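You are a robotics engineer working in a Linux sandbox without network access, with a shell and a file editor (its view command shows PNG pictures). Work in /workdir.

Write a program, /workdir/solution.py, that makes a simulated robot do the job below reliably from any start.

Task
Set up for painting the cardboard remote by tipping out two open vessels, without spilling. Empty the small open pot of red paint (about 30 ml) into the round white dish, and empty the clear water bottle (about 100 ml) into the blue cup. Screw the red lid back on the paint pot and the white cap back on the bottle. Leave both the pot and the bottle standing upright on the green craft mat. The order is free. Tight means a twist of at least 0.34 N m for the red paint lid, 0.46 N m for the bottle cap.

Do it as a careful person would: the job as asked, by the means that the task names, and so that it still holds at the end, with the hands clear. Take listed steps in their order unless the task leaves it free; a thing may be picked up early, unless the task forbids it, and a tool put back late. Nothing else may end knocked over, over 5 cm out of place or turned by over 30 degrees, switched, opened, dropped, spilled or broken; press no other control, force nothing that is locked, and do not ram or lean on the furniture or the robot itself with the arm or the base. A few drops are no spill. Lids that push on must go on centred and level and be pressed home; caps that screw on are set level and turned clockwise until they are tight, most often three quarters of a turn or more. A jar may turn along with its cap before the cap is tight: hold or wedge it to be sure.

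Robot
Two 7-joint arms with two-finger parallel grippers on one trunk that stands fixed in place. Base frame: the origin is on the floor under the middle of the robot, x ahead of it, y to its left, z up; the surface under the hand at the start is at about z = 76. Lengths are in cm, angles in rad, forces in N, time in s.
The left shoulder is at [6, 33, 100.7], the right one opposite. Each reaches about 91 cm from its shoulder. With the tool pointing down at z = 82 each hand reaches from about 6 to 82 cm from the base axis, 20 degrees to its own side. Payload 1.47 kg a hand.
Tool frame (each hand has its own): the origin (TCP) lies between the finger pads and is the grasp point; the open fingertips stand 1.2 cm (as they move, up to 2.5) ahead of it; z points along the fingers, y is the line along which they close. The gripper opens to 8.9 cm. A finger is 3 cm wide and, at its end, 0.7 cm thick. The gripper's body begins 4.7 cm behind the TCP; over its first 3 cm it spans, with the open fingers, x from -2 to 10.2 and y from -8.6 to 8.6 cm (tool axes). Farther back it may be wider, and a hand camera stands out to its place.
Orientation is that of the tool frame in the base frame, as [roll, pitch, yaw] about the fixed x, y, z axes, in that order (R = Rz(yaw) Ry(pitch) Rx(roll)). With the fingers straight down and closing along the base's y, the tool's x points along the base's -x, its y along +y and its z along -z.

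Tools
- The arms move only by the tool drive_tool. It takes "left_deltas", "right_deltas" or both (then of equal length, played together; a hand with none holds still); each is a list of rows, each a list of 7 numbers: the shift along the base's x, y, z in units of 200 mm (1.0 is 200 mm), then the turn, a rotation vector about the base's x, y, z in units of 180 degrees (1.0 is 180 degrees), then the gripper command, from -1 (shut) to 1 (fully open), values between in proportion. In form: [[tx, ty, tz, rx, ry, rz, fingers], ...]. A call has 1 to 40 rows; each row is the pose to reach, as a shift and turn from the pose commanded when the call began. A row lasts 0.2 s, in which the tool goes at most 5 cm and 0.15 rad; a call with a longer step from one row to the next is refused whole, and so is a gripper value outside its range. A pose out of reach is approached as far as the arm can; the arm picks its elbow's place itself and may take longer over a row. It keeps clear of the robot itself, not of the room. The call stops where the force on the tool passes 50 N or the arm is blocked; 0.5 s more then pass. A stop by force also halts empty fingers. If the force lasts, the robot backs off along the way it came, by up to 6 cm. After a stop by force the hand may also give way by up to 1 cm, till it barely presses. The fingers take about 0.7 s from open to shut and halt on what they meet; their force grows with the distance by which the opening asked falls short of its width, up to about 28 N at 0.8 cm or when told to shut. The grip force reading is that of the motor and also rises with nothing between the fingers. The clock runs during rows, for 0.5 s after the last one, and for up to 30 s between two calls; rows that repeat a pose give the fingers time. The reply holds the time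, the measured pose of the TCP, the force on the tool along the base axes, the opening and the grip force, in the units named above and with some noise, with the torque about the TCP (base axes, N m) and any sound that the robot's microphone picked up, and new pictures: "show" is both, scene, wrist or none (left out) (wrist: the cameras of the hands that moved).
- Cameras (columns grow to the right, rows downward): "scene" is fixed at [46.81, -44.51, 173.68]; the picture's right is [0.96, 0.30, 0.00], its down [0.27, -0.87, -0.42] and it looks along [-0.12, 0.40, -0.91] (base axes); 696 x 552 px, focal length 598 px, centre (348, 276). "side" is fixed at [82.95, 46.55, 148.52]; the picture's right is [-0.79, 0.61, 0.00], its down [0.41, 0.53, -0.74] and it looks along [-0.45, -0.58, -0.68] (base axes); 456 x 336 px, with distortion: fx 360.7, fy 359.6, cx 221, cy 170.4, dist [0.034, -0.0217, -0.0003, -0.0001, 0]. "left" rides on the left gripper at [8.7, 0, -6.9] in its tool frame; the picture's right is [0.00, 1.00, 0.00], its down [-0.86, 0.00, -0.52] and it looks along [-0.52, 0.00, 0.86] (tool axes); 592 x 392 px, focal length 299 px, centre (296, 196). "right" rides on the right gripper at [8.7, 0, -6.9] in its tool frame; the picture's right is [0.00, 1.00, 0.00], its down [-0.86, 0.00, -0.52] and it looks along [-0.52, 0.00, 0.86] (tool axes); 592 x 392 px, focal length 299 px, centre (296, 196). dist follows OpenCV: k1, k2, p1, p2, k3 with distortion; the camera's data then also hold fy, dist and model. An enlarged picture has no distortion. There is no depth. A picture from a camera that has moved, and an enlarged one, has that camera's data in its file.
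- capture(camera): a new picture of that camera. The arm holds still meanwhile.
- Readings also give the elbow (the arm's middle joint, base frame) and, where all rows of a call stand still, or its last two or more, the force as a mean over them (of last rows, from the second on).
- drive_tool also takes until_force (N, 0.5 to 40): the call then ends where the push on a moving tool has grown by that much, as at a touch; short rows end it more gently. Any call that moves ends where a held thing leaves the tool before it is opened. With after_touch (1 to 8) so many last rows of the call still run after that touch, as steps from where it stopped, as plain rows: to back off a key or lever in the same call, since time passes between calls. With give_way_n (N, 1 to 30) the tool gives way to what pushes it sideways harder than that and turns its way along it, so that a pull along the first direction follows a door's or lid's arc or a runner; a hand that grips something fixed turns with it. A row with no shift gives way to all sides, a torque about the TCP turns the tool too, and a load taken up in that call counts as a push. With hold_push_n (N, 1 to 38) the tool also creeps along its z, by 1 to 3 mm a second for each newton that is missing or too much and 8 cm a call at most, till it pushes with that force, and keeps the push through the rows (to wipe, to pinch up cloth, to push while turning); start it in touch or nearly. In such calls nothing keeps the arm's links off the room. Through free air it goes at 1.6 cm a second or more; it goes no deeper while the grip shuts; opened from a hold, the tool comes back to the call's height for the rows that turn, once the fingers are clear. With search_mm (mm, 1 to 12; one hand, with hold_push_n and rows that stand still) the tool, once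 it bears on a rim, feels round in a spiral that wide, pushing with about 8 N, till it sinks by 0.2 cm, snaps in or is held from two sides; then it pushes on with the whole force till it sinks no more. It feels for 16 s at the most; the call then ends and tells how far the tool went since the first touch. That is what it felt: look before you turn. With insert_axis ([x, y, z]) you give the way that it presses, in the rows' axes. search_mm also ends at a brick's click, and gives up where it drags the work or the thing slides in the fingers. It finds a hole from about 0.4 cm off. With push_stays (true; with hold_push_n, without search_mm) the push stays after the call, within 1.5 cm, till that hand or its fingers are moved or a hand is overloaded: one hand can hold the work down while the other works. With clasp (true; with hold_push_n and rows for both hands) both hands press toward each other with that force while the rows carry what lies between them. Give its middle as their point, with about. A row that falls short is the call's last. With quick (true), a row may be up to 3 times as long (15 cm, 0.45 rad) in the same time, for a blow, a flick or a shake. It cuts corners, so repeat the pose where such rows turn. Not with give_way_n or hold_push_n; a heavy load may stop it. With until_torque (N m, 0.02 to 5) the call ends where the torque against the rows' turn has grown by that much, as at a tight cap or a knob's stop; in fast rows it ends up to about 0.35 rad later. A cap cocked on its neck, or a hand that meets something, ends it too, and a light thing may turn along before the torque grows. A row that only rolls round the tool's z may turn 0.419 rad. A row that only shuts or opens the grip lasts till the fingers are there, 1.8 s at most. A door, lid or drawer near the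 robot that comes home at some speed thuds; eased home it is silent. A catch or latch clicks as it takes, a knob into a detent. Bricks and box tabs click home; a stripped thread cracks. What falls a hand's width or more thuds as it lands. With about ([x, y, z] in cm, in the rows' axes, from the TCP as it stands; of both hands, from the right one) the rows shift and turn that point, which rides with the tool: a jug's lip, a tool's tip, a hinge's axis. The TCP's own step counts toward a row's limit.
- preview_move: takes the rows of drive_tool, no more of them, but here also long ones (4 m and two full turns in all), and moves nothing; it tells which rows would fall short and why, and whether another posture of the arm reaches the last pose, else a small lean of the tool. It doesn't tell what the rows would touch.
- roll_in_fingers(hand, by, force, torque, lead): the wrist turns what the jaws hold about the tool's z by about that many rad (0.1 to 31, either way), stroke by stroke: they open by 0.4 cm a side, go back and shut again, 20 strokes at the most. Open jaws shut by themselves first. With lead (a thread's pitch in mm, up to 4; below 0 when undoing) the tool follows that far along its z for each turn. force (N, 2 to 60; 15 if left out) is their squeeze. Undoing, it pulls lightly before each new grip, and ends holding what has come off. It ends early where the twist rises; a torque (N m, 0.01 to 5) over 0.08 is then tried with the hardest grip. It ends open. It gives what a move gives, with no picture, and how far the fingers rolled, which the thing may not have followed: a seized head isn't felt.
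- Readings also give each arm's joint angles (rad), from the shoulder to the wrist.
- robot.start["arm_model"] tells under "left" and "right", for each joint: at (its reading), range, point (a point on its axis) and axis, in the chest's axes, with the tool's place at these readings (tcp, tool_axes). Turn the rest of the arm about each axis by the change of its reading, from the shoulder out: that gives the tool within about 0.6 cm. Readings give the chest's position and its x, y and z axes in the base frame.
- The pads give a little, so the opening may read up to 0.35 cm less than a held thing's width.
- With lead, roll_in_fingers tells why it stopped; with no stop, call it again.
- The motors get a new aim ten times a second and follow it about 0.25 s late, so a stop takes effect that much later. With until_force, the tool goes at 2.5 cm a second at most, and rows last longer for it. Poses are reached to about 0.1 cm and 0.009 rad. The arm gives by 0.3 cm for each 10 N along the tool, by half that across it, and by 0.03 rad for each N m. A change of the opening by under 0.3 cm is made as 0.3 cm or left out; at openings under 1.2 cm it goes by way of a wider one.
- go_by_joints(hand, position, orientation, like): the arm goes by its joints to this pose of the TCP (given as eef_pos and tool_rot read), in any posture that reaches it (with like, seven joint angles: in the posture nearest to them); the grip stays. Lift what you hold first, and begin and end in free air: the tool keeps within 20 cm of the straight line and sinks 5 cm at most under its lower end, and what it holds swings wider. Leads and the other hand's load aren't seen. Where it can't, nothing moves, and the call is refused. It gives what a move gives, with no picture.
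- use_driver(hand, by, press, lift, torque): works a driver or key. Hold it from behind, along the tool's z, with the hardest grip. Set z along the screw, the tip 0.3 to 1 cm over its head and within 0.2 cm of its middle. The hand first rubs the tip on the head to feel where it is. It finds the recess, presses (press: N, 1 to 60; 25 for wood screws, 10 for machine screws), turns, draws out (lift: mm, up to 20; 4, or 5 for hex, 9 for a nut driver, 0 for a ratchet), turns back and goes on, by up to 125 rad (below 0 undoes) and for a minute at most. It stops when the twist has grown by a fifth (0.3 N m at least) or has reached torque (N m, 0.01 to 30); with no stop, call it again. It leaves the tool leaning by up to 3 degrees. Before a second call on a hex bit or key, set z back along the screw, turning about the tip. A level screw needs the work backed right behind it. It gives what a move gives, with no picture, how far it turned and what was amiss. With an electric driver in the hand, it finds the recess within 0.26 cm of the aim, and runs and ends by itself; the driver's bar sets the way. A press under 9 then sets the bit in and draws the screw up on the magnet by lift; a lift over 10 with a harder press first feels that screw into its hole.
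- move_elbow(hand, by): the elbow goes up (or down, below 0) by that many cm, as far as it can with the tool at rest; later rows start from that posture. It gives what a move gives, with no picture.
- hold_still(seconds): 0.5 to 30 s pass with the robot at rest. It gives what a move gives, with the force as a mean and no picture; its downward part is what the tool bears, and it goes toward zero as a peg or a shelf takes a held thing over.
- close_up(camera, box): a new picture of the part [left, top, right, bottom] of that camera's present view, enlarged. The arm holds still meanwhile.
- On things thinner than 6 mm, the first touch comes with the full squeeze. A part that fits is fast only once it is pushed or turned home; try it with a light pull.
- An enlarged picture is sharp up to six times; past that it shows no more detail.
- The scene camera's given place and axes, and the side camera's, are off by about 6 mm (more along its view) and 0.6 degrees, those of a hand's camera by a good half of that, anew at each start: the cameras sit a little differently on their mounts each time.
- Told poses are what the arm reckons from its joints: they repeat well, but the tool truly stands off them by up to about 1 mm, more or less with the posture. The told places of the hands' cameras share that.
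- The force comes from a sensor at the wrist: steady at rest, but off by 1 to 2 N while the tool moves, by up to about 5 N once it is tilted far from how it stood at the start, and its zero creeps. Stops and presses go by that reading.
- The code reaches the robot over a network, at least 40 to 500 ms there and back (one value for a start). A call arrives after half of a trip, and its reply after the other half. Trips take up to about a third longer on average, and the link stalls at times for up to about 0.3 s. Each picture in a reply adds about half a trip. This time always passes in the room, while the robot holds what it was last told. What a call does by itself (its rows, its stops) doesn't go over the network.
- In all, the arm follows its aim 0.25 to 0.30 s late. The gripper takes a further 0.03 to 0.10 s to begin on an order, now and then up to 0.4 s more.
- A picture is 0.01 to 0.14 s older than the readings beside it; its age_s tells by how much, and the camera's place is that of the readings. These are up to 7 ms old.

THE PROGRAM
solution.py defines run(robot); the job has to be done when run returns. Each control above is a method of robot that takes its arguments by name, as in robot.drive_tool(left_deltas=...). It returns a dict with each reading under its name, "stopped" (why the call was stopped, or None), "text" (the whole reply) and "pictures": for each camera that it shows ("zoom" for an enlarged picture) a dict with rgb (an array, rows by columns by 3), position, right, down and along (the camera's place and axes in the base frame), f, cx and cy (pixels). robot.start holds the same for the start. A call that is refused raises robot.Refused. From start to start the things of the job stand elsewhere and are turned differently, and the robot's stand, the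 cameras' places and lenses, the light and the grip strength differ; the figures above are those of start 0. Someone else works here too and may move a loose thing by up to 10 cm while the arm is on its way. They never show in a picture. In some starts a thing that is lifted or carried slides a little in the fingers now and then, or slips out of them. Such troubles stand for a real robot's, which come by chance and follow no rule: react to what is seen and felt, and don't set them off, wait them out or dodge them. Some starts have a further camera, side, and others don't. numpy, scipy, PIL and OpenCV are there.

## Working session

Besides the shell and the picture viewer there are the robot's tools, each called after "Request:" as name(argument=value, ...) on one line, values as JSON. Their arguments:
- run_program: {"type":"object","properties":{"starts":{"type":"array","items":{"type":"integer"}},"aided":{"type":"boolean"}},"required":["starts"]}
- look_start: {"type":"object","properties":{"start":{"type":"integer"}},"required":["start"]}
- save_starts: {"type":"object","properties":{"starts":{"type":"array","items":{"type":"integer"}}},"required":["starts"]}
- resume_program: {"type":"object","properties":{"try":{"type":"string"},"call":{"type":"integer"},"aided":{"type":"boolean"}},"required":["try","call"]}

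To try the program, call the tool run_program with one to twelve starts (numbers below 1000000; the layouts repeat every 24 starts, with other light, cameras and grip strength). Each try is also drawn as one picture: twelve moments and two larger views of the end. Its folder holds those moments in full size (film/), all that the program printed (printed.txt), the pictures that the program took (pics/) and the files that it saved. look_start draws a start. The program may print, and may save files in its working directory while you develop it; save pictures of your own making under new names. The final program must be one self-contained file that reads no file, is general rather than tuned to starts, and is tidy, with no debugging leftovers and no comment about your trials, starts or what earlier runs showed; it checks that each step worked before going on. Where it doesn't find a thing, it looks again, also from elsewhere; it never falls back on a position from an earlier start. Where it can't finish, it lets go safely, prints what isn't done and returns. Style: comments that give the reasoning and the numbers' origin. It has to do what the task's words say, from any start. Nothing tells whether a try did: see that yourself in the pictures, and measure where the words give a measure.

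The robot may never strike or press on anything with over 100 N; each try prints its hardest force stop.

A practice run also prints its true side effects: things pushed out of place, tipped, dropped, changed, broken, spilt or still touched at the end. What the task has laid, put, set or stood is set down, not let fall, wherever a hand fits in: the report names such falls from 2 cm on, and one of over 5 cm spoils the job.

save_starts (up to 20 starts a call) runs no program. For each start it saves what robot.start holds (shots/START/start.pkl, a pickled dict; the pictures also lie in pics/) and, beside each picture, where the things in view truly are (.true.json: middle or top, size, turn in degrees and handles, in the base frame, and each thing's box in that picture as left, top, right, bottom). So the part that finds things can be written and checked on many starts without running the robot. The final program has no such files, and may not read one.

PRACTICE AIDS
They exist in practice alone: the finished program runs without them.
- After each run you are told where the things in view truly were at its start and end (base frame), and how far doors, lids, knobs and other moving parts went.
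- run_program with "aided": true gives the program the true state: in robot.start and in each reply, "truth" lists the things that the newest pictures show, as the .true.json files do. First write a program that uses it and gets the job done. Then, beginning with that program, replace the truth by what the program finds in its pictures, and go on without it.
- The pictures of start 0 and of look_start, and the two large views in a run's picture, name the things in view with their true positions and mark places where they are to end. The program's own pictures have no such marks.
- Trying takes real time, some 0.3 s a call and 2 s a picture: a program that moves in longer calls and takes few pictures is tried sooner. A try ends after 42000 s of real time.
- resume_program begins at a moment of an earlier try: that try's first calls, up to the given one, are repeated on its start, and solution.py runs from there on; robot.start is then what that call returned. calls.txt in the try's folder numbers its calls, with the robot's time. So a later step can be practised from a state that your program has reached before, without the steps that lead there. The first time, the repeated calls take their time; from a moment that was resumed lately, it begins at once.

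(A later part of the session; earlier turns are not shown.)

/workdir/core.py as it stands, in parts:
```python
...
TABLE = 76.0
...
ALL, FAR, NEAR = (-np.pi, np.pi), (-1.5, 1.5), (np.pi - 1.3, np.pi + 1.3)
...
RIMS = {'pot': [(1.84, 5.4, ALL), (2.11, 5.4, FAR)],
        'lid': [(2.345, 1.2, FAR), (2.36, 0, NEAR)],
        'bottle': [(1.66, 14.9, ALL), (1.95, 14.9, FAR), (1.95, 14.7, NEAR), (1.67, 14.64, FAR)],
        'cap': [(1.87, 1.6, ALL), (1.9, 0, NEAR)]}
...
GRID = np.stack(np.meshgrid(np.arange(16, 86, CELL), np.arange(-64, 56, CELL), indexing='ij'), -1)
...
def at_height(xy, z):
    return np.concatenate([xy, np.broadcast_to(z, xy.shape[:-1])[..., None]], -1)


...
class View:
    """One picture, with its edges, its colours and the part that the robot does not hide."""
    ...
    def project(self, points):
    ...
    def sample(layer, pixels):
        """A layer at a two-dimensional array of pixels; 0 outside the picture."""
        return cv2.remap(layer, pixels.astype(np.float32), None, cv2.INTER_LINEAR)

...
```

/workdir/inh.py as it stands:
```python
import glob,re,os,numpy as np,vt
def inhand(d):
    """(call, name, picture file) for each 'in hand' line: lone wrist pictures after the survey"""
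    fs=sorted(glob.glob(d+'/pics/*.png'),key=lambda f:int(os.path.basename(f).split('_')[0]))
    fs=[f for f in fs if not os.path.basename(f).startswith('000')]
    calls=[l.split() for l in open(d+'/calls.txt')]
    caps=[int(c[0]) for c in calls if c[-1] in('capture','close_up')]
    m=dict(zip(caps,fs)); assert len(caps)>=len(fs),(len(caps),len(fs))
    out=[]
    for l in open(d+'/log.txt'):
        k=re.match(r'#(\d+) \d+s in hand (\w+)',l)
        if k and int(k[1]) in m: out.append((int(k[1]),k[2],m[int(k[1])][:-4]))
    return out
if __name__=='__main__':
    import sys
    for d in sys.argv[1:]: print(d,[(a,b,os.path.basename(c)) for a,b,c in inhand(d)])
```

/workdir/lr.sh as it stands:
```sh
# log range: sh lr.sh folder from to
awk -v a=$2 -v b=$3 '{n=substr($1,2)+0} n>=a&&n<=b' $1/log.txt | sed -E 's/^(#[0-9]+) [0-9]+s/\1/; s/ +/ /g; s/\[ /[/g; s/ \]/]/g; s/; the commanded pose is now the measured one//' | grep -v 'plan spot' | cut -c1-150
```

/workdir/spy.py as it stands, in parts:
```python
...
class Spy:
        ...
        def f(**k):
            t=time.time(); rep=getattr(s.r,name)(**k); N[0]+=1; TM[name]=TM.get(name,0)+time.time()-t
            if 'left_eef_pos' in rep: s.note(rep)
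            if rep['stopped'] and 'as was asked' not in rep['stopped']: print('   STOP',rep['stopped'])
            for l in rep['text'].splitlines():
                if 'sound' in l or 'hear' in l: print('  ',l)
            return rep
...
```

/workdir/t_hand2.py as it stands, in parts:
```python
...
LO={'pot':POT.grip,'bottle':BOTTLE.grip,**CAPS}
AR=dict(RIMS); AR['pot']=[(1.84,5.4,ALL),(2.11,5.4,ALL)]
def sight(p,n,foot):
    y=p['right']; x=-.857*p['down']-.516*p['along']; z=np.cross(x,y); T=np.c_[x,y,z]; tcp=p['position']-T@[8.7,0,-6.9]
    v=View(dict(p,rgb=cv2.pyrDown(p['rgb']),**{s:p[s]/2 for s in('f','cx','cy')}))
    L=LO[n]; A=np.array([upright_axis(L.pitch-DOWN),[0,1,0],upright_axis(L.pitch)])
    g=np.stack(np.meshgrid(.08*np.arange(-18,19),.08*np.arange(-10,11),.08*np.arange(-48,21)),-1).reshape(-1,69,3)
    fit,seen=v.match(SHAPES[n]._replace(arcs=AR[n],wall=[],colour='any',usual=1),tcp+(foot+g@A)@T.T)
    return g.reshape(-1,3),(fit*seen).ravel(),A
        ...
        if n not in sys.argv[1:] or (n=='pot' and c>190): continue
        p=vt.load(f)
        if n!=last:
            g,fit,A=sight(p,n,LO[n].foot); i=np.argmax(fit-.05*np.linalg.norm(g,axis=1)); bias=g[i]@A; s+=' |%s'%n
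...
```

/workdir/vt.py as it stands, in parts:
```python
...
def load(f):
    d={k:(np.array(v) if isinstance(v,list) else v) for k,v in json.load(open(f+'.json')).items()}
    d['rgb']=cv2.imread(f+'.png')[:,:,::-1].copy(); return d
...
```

```bash
cd /workdir && python - <<'EOF'
s=open('t_hand2.py').read()
s=s.replace("for s in('f','cx','cy')}))","for s in('f','cx','cy')}),W)\n    oc=v.colour; v.colour=lambda c: np.clip(.5+(v.log[...,1]+.3)/.2,0,1) if c=='bright' else oc(c)")
s=s.replace("colour='any',usual=1)","usual=1,**(dict(colour='bright',tints=[(1.98,5.4,ALL)]) if n=='pot' else {}))")
s=s.replace("        p=vt.load(f)\n","        p=vt.load(f); v0=View(vt.load(d+'/pics/000_'+f.split('_')[-1])); px=v0.project(at_height(GRID[30:100,40:240],TABLE)); W=np.median(v0.sample(v0.log,px)[v0.sample(v0.clear,px)>.99],0)\n")
open('t_hand2.py','w').write(s)
EOF
python t_hand2.py pot; python t_hand2.py bottle lid cap
```

```text
34  |pot  -0.4,-0.1,-0.1(0.67 2nd 0.39 0:0.30)  0.0,0.0,0.0(0.62 2nd 0.45 0:0.62)  0.0,0.0,-0.1(0.58 2nd 0.42 0:0.58)
35  |pot  0.1,0.0,0.4(0.77 2nd 0.40 0:0.40)  0.0,0.0,0.0(0.71 2nd 0.41 0:0.71)  0.0,0.0,0.0(0.63 2nd 0.41 0:0.63)
36  |pot  0.1,-0.1,-0.1(0.74 2nd 0.35 0:0.71)  0.2,0.0,-3.5(0.21 2nd 0.16 0:0.02)  -0.2,0.1,-3.7(0.13 2nd 0.10 0:0.03)  -0.2,0.0,-3.6(0.13 2nd 0.15 0:0.05)  0.3,0.0,0.7(0.12 2nd 0.12 0:0.06)
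37  |pot  -0.2,-0.3,0.8(0.66 2nd 0.39 0:0.20)  0.0,0.0,-0.1(0.70 2nd 0.36 0:0.70)  0.0,-0.1,-0.1(0.61 2nd 0.39 0:0.61)
38  |pot  -0.1,-0.1,0.3(0.59 2nd 0.33 0:0.44)  0.0,0.1,0.0(0.67 2nd 0.37 0:0.67)  -0.1,0.0,0.1(0.64 2nd 0.47 0:0.64)
39  |pot  0.5,-0.4,-0.3(0.76 2nd 0.46 0:0.15)  0.0,0.0,-0.1(0.63 2nd 0.44 0:0.63)  0.3,0.0,-0.1(0.70 2nd 0.47 0:0.34)
40  |pot  0.2,0.3,-0.5(0.70 2nd 0.46 0:0.30)  0.0,0.0,-0.1(0.62 2nd 0.46 0:0.62)  0.0,0.0,-0.1(0.59 2nd 0.45 0:0.59)
41  |pot  -0.1,0.1,0.2(0.73 2nd 0.43 0:0.55)  0.0,0.0,0.0(0.68 2nd 0.45 0:0.68)  0.0,0.0,0.1(0.66 2nd 0.51 0:0.66)
42  |pot  0.1,0.0,0.2(0.69 2nd 0.40 0:0.59)  -0.1,0.0,0.0(0.64 2nd 0.44 0:0.64)  0.0,0.0,0.0(0.58 2nd 0.41 0:0.58)
43  |pot  0.1,-0.1,-0.1(0.70 2nd 0.45 0:0.68)  -0.1,0.0,0.0(0.68 2nd 0.47 0:0.68)  -0.1,-0.1,0.0(0.62 2nd 0.52 0:0.62)
44  |pot  0.1,0.1,-0.2(0.77 2nd 0.42 0:0.64)  0.1,0.0,0.0(0.63 2nd 0.49 0:0.63)  0.0,0.0,0.0(0.68 2nd 0.48 0:0.68)  0.0,0.0,0.0(0.62 2nd 0.55 0:0.62)
45  |pot  0.1,-0.1,0.2(0.77 2nd 0.43 0:0.62)  0.0,0.0,0.0(0.68 2nd 0.40 0:0.68)  -0.4,0.0,-0.1(0.64 2nd 0.38 0:0.26)
34  |lid  -0.4,-0.1,0.2(0.92 2nd 0.51 0:0.08)  0.0,0.0,0.1(0.93 2nd 0.48 0:0.93) |bottle  0.9,0.2,-0.3(0.63 2nd 0.41 0:0.38)  -0.1,0.1,-0.1(0.61 2nd 0.54 0:0.56)  -0.1,0.1,-0.1(0.56 2nd 0.44 0:0.45) |cap  -0.8,0.2,-1.2(0.41 2nd 0.41 0:0.30)  0.3,0.1,0.8(0.48 2nd 0.41 0:0.37)
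35  |lid  0.5,0.1,-0.1(0.85 2nd 0.62 0:0.16)  0.0,-0.1,0.0(0.83 2nd 0.47 0:0.83) |bottle  0.6,-0.2,-0.2(0.62 2nd 0.46 0:0.45)  -0.1,0.0,0.0(0.68 2nd 0.42 0:0.68)  0.0,-0.1,0.0(0.68 2nd 0.42 0:0.68) |cap  -0.3,-0.2,-0.5(0.46 2nd 0.46 0:0.38)  -0.1,0.0,0.0(0.43 2nd 0.40 0:0.43)
36 
37  |lid  0.5,-0.3,0.4(0.83 2nd 0.66 0:0.35)  0.0,0.0,0.0(0.91 2nd 0.50 0:0.91) |bottle  1.2,0.4,-0.4(0.65 2nd 0.50 0:0.24)  -0.2,0.1,0.1(0.57 2nd 0.36 0:0.54)  -0.2,0.0,0.1(0.57 2nd 0.38 0:0.54)  -0.2,0.0,0.1(0.54 2nd 0.38 0:0.51) |cap  -0.6,0.4,-0.1(0.50 2nd 0.41 0:0.15)  -0.1,0.0,0.0(0.41 2nd 0.36 0:0.41)
38  |lid  0.2,0.0,0.2(0.86 2nd 0.55 0:0.80)  -0.1,-0.1,-0.1(0.88 2nd 0.44 0:0.87) |bottle  1.2,0.2,0.2(0.59 2nd 0.36 0:0.02)  0.0,0.1,0.0(0.66 2nd 0.48 0:0.66)  0.0,0.0,0.0(0.62 2nd 0.47 0:0.62) |cap  0.0,0.2,0.2(0.41 2nd 0.35 0:0.22)  -0.2,0.0,-0.1(0.49 2nd 0.41 0:0.48)
39  |lid  -0.2,-0.5,-0.7(0.92 2nd 0.53 0:0.19)  0.0,0.0,0.0(0.90 2nd 0.50 0:0.90) |bottle  0.7,0.1,0.6(0.62 2nd 0.40 0:0.01)  -0.1,0.1,0.0(0.64 2nd 0.57 0:0.64)  0.0,0.0,0.0(0.65 2nd 0.51 0:0.65) |cap  0.4,0.1,0.0(0.46 2nd 0.35 0:0.31)  -0.1,0.0,-0.1(0.48 2nd 0.41 0:0.48)
40  |lid  -0.6,0.3,-0.6(0.88 2nd 0.56 0:0.39)  0.0,0.0,0.0(0.86 2nd 0.52 0:0.87)  0.5,0.0,0.2(0.78 2nd 0.62 0:0.73) |bottle  1.2,-0.1,-0.6(0.61 2nd 0.42 0:0.26)  0.0,0.0,0.0(0.68 2nd 0.50 0:0.68)  -0.1,0.1,0.0(0.65 2nd 0.53 0:0.65) |cap  -0.2,0.1,0.2(0.42 2nd 0.43 0:0.12)  -0.5,-0.2,-0.4(0.47 2nd 0.40 0:0.35)
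41  |lid  -0.1,0.1,0.2(0.95 2nd 0.51 0:0.79)  0.0,0.0,0.0(0.86 2nd 0.47 0:0.86) |bottle  1.0,0.2,0.1(0.72 2nd 0.36 0:0.12)  0.1,0.1,0.0(0.69 2nd 0.53 0:0.69)  -0.1,0.1,0.0(0.62 2nd 0.55 0:0.62) |cap  -0.2,0.3,-0.6(0.41 2nd 0.35 0:0.14)  0.0,-0.1,0.1(0.43 2nd 0.43 0:0.43)
42  |lid  -0.1,0.0,0.2(0.89 2nd 0.54 0:0.54)  0.0,0.0,0.0(0.97 2nd 0.47 0:0.97) |bottle  0.9,-0.1,0.1(0.63 2nd 0.38 0:0.23)  0.0,-0.1,0.0(0.67 2nd 0.43 0:0.67)  0.0,-0.1,0.0(0.66 2nd 0.43 0:0.66) |cap  -0.6,-0.2,-0.8(0.50 2nd 0.45 0:0.38)  0.3,0.1,0.5(0.44 2nd 0.40 0:0.36)
43  |lid  -0.2,-0.1,-0.3(0.88 2nd 0.51 0:0.62)  0.0,-0.1,0.0(0.88 2nd 0.49 0:0.88) |bottle  1.4,0.4,-0.2(0.61 2nd 0.41 0:0.13)  -0.1,0.1,0.0(0.66 2nd 0.44 0:0.66)  0.0,0.0,0.0(0.62 2nd 0.42 0:0.62) |cap  -0.3,0.4,-0.6(0.40 2nd 0.35 0:0.20)  0.0,-0.1,0.1(0.49 2nd 0.42 0:0.49)
44  |lid  -0.3,0.1,-0.1(0.92 2nd 0.51 0:0.70)  0.0,0.0,0.0(0.92 2nd 0.49 0:0.92) |bottle  1.2,-0.2,-0.6(0.60 2nd 0.42 0:0.28)  0.0,0.0,0.0(0.68 2nd 0.44 0:0.68)  -0.1,0.1,0.0(0.66 2nd 0.43 0:0.66)  0.0,0.0,0.0(0.65 2nd 0.41 0:0.65) |cap  -0.6,-0.2,-0.3(0.45 2nd 0.37 0:0.26)  0.0,0.0,0.1(0.53 2nd 0.45 0:0.53)
45  |lid  0.0,-0.1,0.1(0.93 2nd 0.53 0:0.93)  0.0,0.0,0.0(0.85 2nd 0.49 0:0.85) |bottle  0.6,-0.2,-0.2(0.73 2nd 0.48 0:0.46)  -0.1,0.1,0.0(0.66 2nd 0.49 0:0.66)  -0.2,0.1,0.0(0.59 2nd 0.50 0:0.47)
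```

```bash
cd /workdir && python - <<'EOF'
s=open('t_hand2.py').read()
s=s.replace("np.clip(.5+(v.log[...,1]+.3)/.2,0,1)","np.clip(.5+(v.log[...,1]-cv2.GaussianBlur(v.log[...,1],(0,0),5)-.1)/.2,0,1)")
s=s.replace("AR['pot']=[(1.84,5.4,ALL),(2.11,5.4,ALL)]","")
open('t_hand2.py','w').write(s)
EOF
python t_hand2.py pot
```

```text
34  |pot  -0.4,-0.1,-0.1(0.73 2nd 0.70 0:0.33)  0.0,0.0,0.0(0.67 2nd 0.64 0:0.67)  0.0,0.0,-0.1(0.61 2nd 0.61 0:0.61)
35  |pot  0.1,0.0,0.4(0.75 2nd 0.61 0:0.40)  0.0,0.0,0.0(0.73 2nd 0.60 0:0.73)  0.0,0.0,0.0(0.63 2nd 0.57 0:0.63)
36  |pot  0.1,-0.1,-0.1(0.76 2nd 0.61 0:0.72)  0.2,0.0,-3.5(0.76 2nd 0.65 0:0.06)  -0.4,0.1,-2.7(0.62 2nd 0.60 0:0.13)  -0.4,0.1,-2.9(0.61 2nd 0.56 0:0.11)  -0.6,0.0,-3.2(0.54 2nd 0.44 0:0.17)
37  |pot  -0.2,-0.4,0.6(0.70 2nd 0.58 0:0.37)  0.0,0.1,0.1(0.72 2nd 0.69 0:0.72)  0.0,0.0,0.1(0.63 2nd 0.54 0:0.63)
38  |pot  -0.2,-0.1,0.3(0.67 2nd 0.59 0:0.53)  0.0,0.1,0.1(0.72 2nd 0.63 0:0.72)  0.0,0.0,0.1(0.71 2nd 0.59 0:0.71)
39  |pot  0.5,-0.4,-1.9(0.73 2nd 0.66 0:0.25)  0.0,0.0,-0.1(0.66 2nd 0.61 0:0.66)  0.3,0.0,1.4(0.63 2nd 0.52 0:0.29)
40  |pot  0.1,0.3,-0.5(0.62 2nd 0.63 0:0.35)  0.0,0.2,-0.7(0.67 2nd 0.57 0:0.63)  0.1,0.2,-0.6(0.62 2nd 0.59 0:0.58)
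41  |pot  -0.1,0.1,0.2(0.73 2nd 0.65 0:0.53)  0.0,0.0,0.0(0.73 2nd 0.66 0:0.73)  0.0,0.0,0.0(0.71 2nd 0.62 0:0.71)
42  |pot  0.1,0.0,0.2(0.70 2nd 0.64 0:0.56)  -0.1,0.2,-0.7(0.65 2nd 0.62 0:0.64)  0.0,0.2,-0.6(0.59 2nd 0.51 0:0.52)
43  |pot  0.0,-0.1,-0.1(0.69 2nd 0.65 0:0.69)  0.1,0.0,-0.1(0.65 2nd 0.63 0:0.65)  0.1,0.2,-0.8(0.61 2nd 0.56 0:0.56)
44  |pot  0.1,0.1,-0.2(0.72 2nd 0.62 0:0.62)  0.0,0.2,-0.7(0.66 2nd 0.60 0:0.62)  0.0,0.0,0.0(0.69 2nd 0.66 0:0.69)  0.0,0.0,0.0(0.60 2nd 0.57 0:0.60)
45  |pot  0.1,-0.1,0.2(0.70 2nd 0.62 0:0.57)  0.0,0.0,0.0(0.68 2nd 0.61 0:0.68)  -0.3,0.0,-0.2(0.67 2nd 0.41 0:0.21)
```

```bash
cd /workdir && python - <<'EOF'
s=open('t_hand2.py').read()
s=s.replace("np.clip(.5+(v.log[...,1]-cv2.GaussianBlur(v.log[...,1],(0,0),5)-.1)/.2,0,1)","np.clip(.5+(v.log[...,1]-cv2.dilate(v.log[...,1],np.ones((9,9)))+.35)/.2,0,1)")
s=s.replace("AR=dict(RIMS); ","AR=dict(RIMS); AR['pot']=[(1.84,5.4,ALL),(2.11,5.4,ALL)]")
open('t_hand2.py','w').write(s)
EOF
python t_hand2.py pot
```

```text
34  |pot  -0.4,-0.1,-0.1(0.67 2nd 0.50 0:0.36)  0.0,0.0,0.0(0.62 2nd 0.49 0:0.62)  0.0,0.0,-0.1(0.58 2nd 0.54 0:0.58)
35  |pot  0.1,0.0,0.4(0.77 2nd 0.49 0:0.43)  0.0,0.0,0.0(0.71 2nd 0.50 0:0.71)  0.0,0.0,0.0(0.63 2nd 0.54 0:0.63)
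36  |pot  0.1,-0.1,-0.1(0.76 2nd 0.46 0:0.75)  0.2,0.0,-3.5(0.70 2nd 0.46 0:0.14)  -0.2,0.0,-3.7(0.60 2nd 0.47 0:0.19)  -0.2,0.0,-3.7(0.59 2nd 0.47 0:0.21)  -0.1,0.0,-3.8(0.41 2nd 0.44 0:0.23)
37  |pot  -0.2,-0.3,0.8(0.66 2nd 0.53 0:0.36)  0.0,0.0,-0.1(0.70 2nd 0.50 0:0.70)  0.0,-0.1,-0.1(0.61 2nd 0.50 0:0.61)
38  |pot  -0.2,-0.1,0.3(0.61 2nd 0.46 0:0.51)  0.1,0.1,0.0(0.67 2nd 0.42 0:0.67)  0.0,0.0,0.1(0.64 2nd 0.51 0:0.64)
39  |pot  0.5,-0.4,-0.3(0.76 2nd 0.49 0:0.24)  0.0,0.0,-0.1(0.63 2nd 0.42 0:0.63)  0.3,0.0,-0.1(0.70 2nd 0.47 0:0.33)
40  |pot  0.2,0.3,-0.5(0.70 2nd 0.49 0:0.31)  0.0,0.0,-0.1(0.62 2nd 0.46 0:0.62)  0.0,0.0,-0.1(0.59 2nd 0.47 0:0.59)
41  |pot  -0.1,0.1,0.2(0.73 2nd 0.45 0:0.55)  0.0,0.0,0.0(0.68 2nd 0.45 0:0.68)  0.0,0.0,0.1(0.66 2nd 0.52 0:0.66)
42  |pot  0.1,0.0,0.2(0.69 2nd 0.46 0:0.59)  -0.1,0.0,0.0(0.64 2nd 0.46 0:0.64)  0.0,0.0,0.0(0.58 2nd 0.48 0:0.58)
43  |pot  0.1,-0.1,-0.1(0.70 2nd 0.47 0:0.68)  -0.1,0.0,0.0(0.68 2nd 0.49 0:0.68)  -0.1,-0.1,0.0(0.62 2nd 0.53 0:0.62)
44  |pot  0.1,0.1,-0.2(0.77 2nd 0.46 0:0.64)  0.1,0.0,0.0(0.63 2nd 0.47 0:0.63)  0.0,0.0,0.0(0.68 2nd 0.46 0:0.68)  0.0,0.0,0.0(0.62 2nd 0.48 0:0.62)
45  |pot  0.1,-0.1,0.2(0.77 2nd 0.48 0:0.62)  0.0,0.0,0.0(0.68 2nd 0.45 0:0.68)  -0.4,0.0,-0.1(0.64 2nd 0.45 0:0.29)
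```

```bash
cd /workdir; sh lr.sh runs/022_start40 84 175 | head -50; sed -n 93,102p runs/022_start40/calls.txt; grep 'plan spot' runs/022_start40/log.txt | head; cat ed.py; cat fake.py | head -120
```

```text
#85 sight pot [59.1 -3.24 76.3] [58.78 -3.14 76.3] [59.57 -3.23 76.3] 0.97 0.97 0.93 0.94
#86 in hand lid [0. 0. -0.08] 0.86 0.86
#88 depth 0.50
#93 snug 0.75 turned 320.00
#94 true lid left [-0.07 0.02 1.88] -> world [59.2 -2.9 81.5] tilt 0 yaw 58.00
#96 true pot world [59.2 -3.1 79.] -> world [59.2 -2.8 79.] tilt 0 yaw -165.00
#96 true lid world [59.2 -2.9 81.5] -> left [0.04 0.01 1.86] tilt 0 yaw 58.00
#97 true pot world [59.2 -2.8 79.] -> world [59.1 -2.8 90.] tilt 1 yaw -165.00
#100 Looking again: the right hand did not get through: it fell short.
#103 true pot world [59.1 -2.8 90.] -> world [59.1 -2.9 80.9] tilt 1 yaw -165.00
#104 true pot world [59.1 -2.9 80.9] -> world [59.2 -2.9 79.] tilt 1 yaw -166.00
#105 true lid left [0.04 0.01 1.86] -> world [59.1 -2.9 81.5] tilt 0 yaw 57.00
#122 survey pot 0.5 bottle 0.3 cup 0.4 cap 0.5 dish 0.3 mat area 651 real 1879
#122 plan top 0.95 [58.63 -3.09 88.4 -1.31 1.57 0.]
#128 wanted pot 1.05 2.73 1.05
#131 sight lid [58.67 -3.12 80.9] [58.75 -3.06 80.9] [59.4 -3.07 80.9] 1.00 0.97 0.79 0.81
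#134 true lid world [59.1 -2.9 81.5] -> left [0.05 0.1 1.88] tilt 0 yaw 57.00
#135 true lid left [0.05 0.1 1.88] -> world [59.1 -3. 81.5] tilt 0 yaw 57.00
#137 true lid world [59.1 -3. 81.5] -> left [0.05 -0.04 1.91] tilt 0 yaw 57.00
#138 in hand lid [-0.16 0.32 0.32] 0.78
#139 true lid left [0.05 -0.04 1.91] -> world [59.1 -3. 81.5] tilt 0 yaw 57.00
#141 true lid world [59.1 -3. 81.5] -> left [0.05 0.11 1.88] tilt 0 yaw 57.00
#142 true pot world [59.2 -2.9 79.] -> world [59. -2.9 90.] tilt 1 yaw -166.00
#146 true pot world [59. -2.9 90.] -> right [0.69 -0.06 1.08] tilt 1 yaw -166.00
#146 true lid left [0.05 0.11 1.88] -> right [3.18 -0.07 0.86] tilt 1 yaw 57.00
#152 twists [0. 0.28 0.41 0.47 0.54] later 0.53 z 83.38 turned 0.30
#153 true pot right [0.69 -0.06 1.08] -> world [59.1 -3. 90.1] tilt 1 yaw -168.00
#153 true lid right [3.18 -0.07 0.86] -> left [0.05 0.06 1.86] tilt 1 yaw 39.00
#155 true pot world [59.1 -3. 90.1] -> world [59.2 -3. 81.1] tilt 1 yaw -168.00
#156 true pot world [59.2 -3. 81.1] -> world [59.1 -2.9 79.] tilt 1 yaw -167.00
#159 true lid left [0.05 0.06 1.86] -> world [59.1 -2.9 81.5] tilt 0 yaw 40.00
#162 plan pour 0.96 heads 70.00 115.00
#167 wanted bottle 1.15 2.34 1.15
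#172 wanted bottle 0.97 2.40 0.97
#174 true bottle world [45.6 -29.3 84.4] -> right [0.34 0. 0.89] tilt 0 yaw 166.00
#175 in hand bottle [-0.4 -0.08 1.2] 0.63
#175 plan pour 0.98 heads 70.00 115.00
93 203.7 s drive_tool
94 205.6 s drive_tool
95 212.8 s drive_tool
96 214.4 s drive_tool
97 216.9 s drive_tool
98 221.9 s go_by_joints
99 224.8 s drive_tool
100 225.8 s drive_tool
101 227.9 s drive_tool
102 231.2 s go_by_joints
#53 1424s plan spot [60.   3.2] 1.00 0.86 0.71
#53 1425s plan spot [63.2  3.2] 1.00 0.45 0.45
#53 1425s plan spot [59.2 -0. ] 1.00 1.00 0.73
#53 1426s plan spot [59.2 -3.2] 1.00 1.00 0.81
#53 1427s plan spot [61.6 -1.6] 0.99 1.00 0.70
#194 2537s plan spot [ 58.4 -17.6] 1.00 0.66 0.66
#194 2537s plan spot [ 61.6 -17.6] 1.00 0.66 0.66
#194 2537s plan spot [ 64.8 -18.4] 1.00 0.66 0.66
#194 2538s plan spot [ 58.4 -14.4] 1.00 0.66 0.66
#194 2538s plan spot [ 68.  -18.4] 1.00 0.66 0.66
class F:
    def __init__(s,n): s.p='src/'+n+'.py'; s.s=open(s.p).read()
    def r(s,a,b):
        assert s.s.count(a)==1,(s.p,s.s.count(a),a); s.s=s.s.replace(a,b); open(s.p,'w').write(s.s); return s
    def between(s,a,b,new):
        assert s.s.count(a)==1,(s.p,s.s.count(a),a)
        i=s.s.index(a); j=s.s.index(b,i) if b else len(s.s); s.s=s.s[:i]+new+s.s[j:]; open(s.p,'w').write(s.s); return s
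import core; from core import *
import pickle,sys,time,json
np.set_printoptions(precision=2,suppress=True,linewidth=220)
LAY=json.load(open('layouts.json'))
class Fake:
    class Refused(Exception): pass
    def __init__(s,n):
        s.start=pickle.load(open(f'shots/{n}/start.pkl','rb')); s.now=dict(s.start); s.A={h:Arm(s.start,h) for h in SIDE}; s.t=0
        for h in SIDE: s.set(h,np.array(s.start[h+'_joint angles']))
        s.start=dict(s.now)
    def set(s,h,q):
        p,R,_,_=s.A[h].forward(q[None]); s.now.update({h+'_joint angles':q,h+'_eef_pos':p[0],h+'_tool_rot':Rotation.from_matrix(R[0]).as_euler('xyz'),'stopped':None})
    def ik(s,h,q,p,R,n):
        A=s.A[h]
        for _ in range(n):
            pp,RR,J,_=A.forward(q[None]); J=J[0]; e=np.r_[(p-pp[0])/20,Rotation.from_matrix(R@RR[0].T).as_rotvec()]
            if np.linalg.norm(e)<1e-4: break
            q=np.clip(q+J.T@np.linalg.solve(J@J.T+1e-3*np.eye(6),e),A.low,A.high)
        return q
    def drive_tool(s,**k):
        h='left' if 'left_deltas' in k else 'right'; rows=np.array(k[h+'_deltas']); q=s.now[h+'_joint angles']; p,R,_,_=s.A[h].forward(q[None])
        d=np.diff(np.vstack([np.zeros(7),rows]),axis=0)
        if np.linalg.norm(d[:,:3],axis=1).max()>.25: raise s.Refused('step')
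        stop=k.get('until_force')==4
        for r in rows[:-4] if stop else rows: q=s.ik(h,q,p[0]+r[:3]*20,Rotation.from_rotvec(r[3:6]*np.pi).as_matrix()@R[0],6)
        s.set(h,q); s.t+=.2*len(rows)+.7; s.now['stopped']='as was asked' if stop else None; s.now[h+'_torque']=[0,0,1e3]
        if rows[-1,6]>-1: s.now[h+'_finger_gap']=(rows[-1,6]+1)/2*OPEN
        return dict(s.now)
    def go_by_joints(s,hand,position,orientation,like):
        s.set(hand,s.ik(hand,np.array(like),np.array(position),Rotation.from_euler('xyz',orientation).as_matrix(),20)); s.t+=3; return dict(s.now)
    def hold_still(s,seconds): s.t+=seconds; return dict(s.now)
def setup(n,rng=None):
    W={k:np.array(v) for k,v in LAY[str(n)].items()}; out=[]
    if rng is not None:
        names=['pot','bottle','cup','dish','lid','cap']; k=rng.choice(names)
        for _ in range(100):
            a=rng.uniform(0,6.3); p=W[k]+rng.uniform(5,10)*np.array([np.cos(a),np.sin(a)])
            if p[0]>min(W[o][0] for o in names)-2 and all(np.linalg.norm(p-W[o])>SHAPES[o].radius+SHAPES[k].radius+2.5 for o in names if o!=k) and not(p[0]>W['mat'][0]-14): W[k]=p; out.append('%s->%s'%(k,p.round())); break
    def init(s,link,hands):
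        s.link,s.hands=link,hands; s.shapes={k:SHAPES[k] for k in list(SHAPES)[:6]}; s.places={k:W[k] for k in s.shapes}; s.weights={}
        d=np.abs(GRID-W['mat']); s.mat=np.maximum(0,np.minimum(11-d[...,0],15-d[...,1]))
        box=lambda c,h:np.linalg.norm(np.maximum(np.abs(GRID-LAY[str(n)]['lid']-[32.1,-15.9]-c)-h,0),axis=-1)
        s.clutter=np.minimum(box([-1.6,23.6],[8.5,6]),box([-5,-45],[5,8]))
    Scene.__init__=init; Scene.survey=lambda s:None; Scene.changed=lambda s,w:False; Scene.view=lambda s,c:None
    def grasp(s,load): s.fingers(0); s.link.now[s.name+'_finger_gap']=s.link.robot.now[s.name+'_finger_gap']=2*SHAPES[load.name].radius; s.load=load
    Hand.grasp=grasp; tw=[0]
    def feel(s,times=1): tw[0]+=.3; return np.array([[0,0,tw[0]],[0,0,tw[0]]])
    Hand.feel=feel; Job.note_grip=Job.follow_slide=lambda s,h:False; Job.drained=lambda *a:True; Job.sight_twice=lambda s,h,name,foot,opp:(h.drive(opp),foot)[1]
    core.print=lambda *a:out.append('!!'+a[0][14:]) if a[0].startswith('Looking') else out.append('s%.1f'%a[4]) if a[0]=='plan spot' else None
    return out
ORIG={}
def spy(out):
    def w(obj,name,f):
        o=ORIG.setdefault(name,getattr(obj,name))
        def g(*a,**k): r=o(*a,**k); x=f(r,*a); x and out.append(x); return r
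        setattr(obj,name,g)
    w(Planner,'pour',lambda r,s,v,l,re:'%s %s %.2f h%d/%d'%(v.name,s.hand.name[0],r[0],r[1].key[3]/DEG,r[3][0,3]/DEG) if len(re)>1 else 'z%.0f'%r[2][4,2])
    w(Planner,'top_grasp',lambda r,*a:'top %.2f t%d'%(r[0],r[3]) if r[0]<.7 or not r[3] else 0)
    w(core,'plan_hold',lambda r,v,h,sc,*a:'hold %.2f l%s |'%(r[0],r[1]) if v.cap not in sc.shapes else 0)
if __name__=='__main__':
    for n in map(int,sys.argv[1:]):
        out=setup(n%24,np.random.default_rng(n) if n>=24 else None); spy(out); t=time.time(); r=Fake(n%24); job=Job(r)
        try: job.work()
        except NotImplementedError: out.append('HELD')
        print(n,'OK' if not job.undone() else 'FAIL',' '.join(out)[:230],'%.0fs/%.0f'%(time.time()-t,r.t),flush=True)
```

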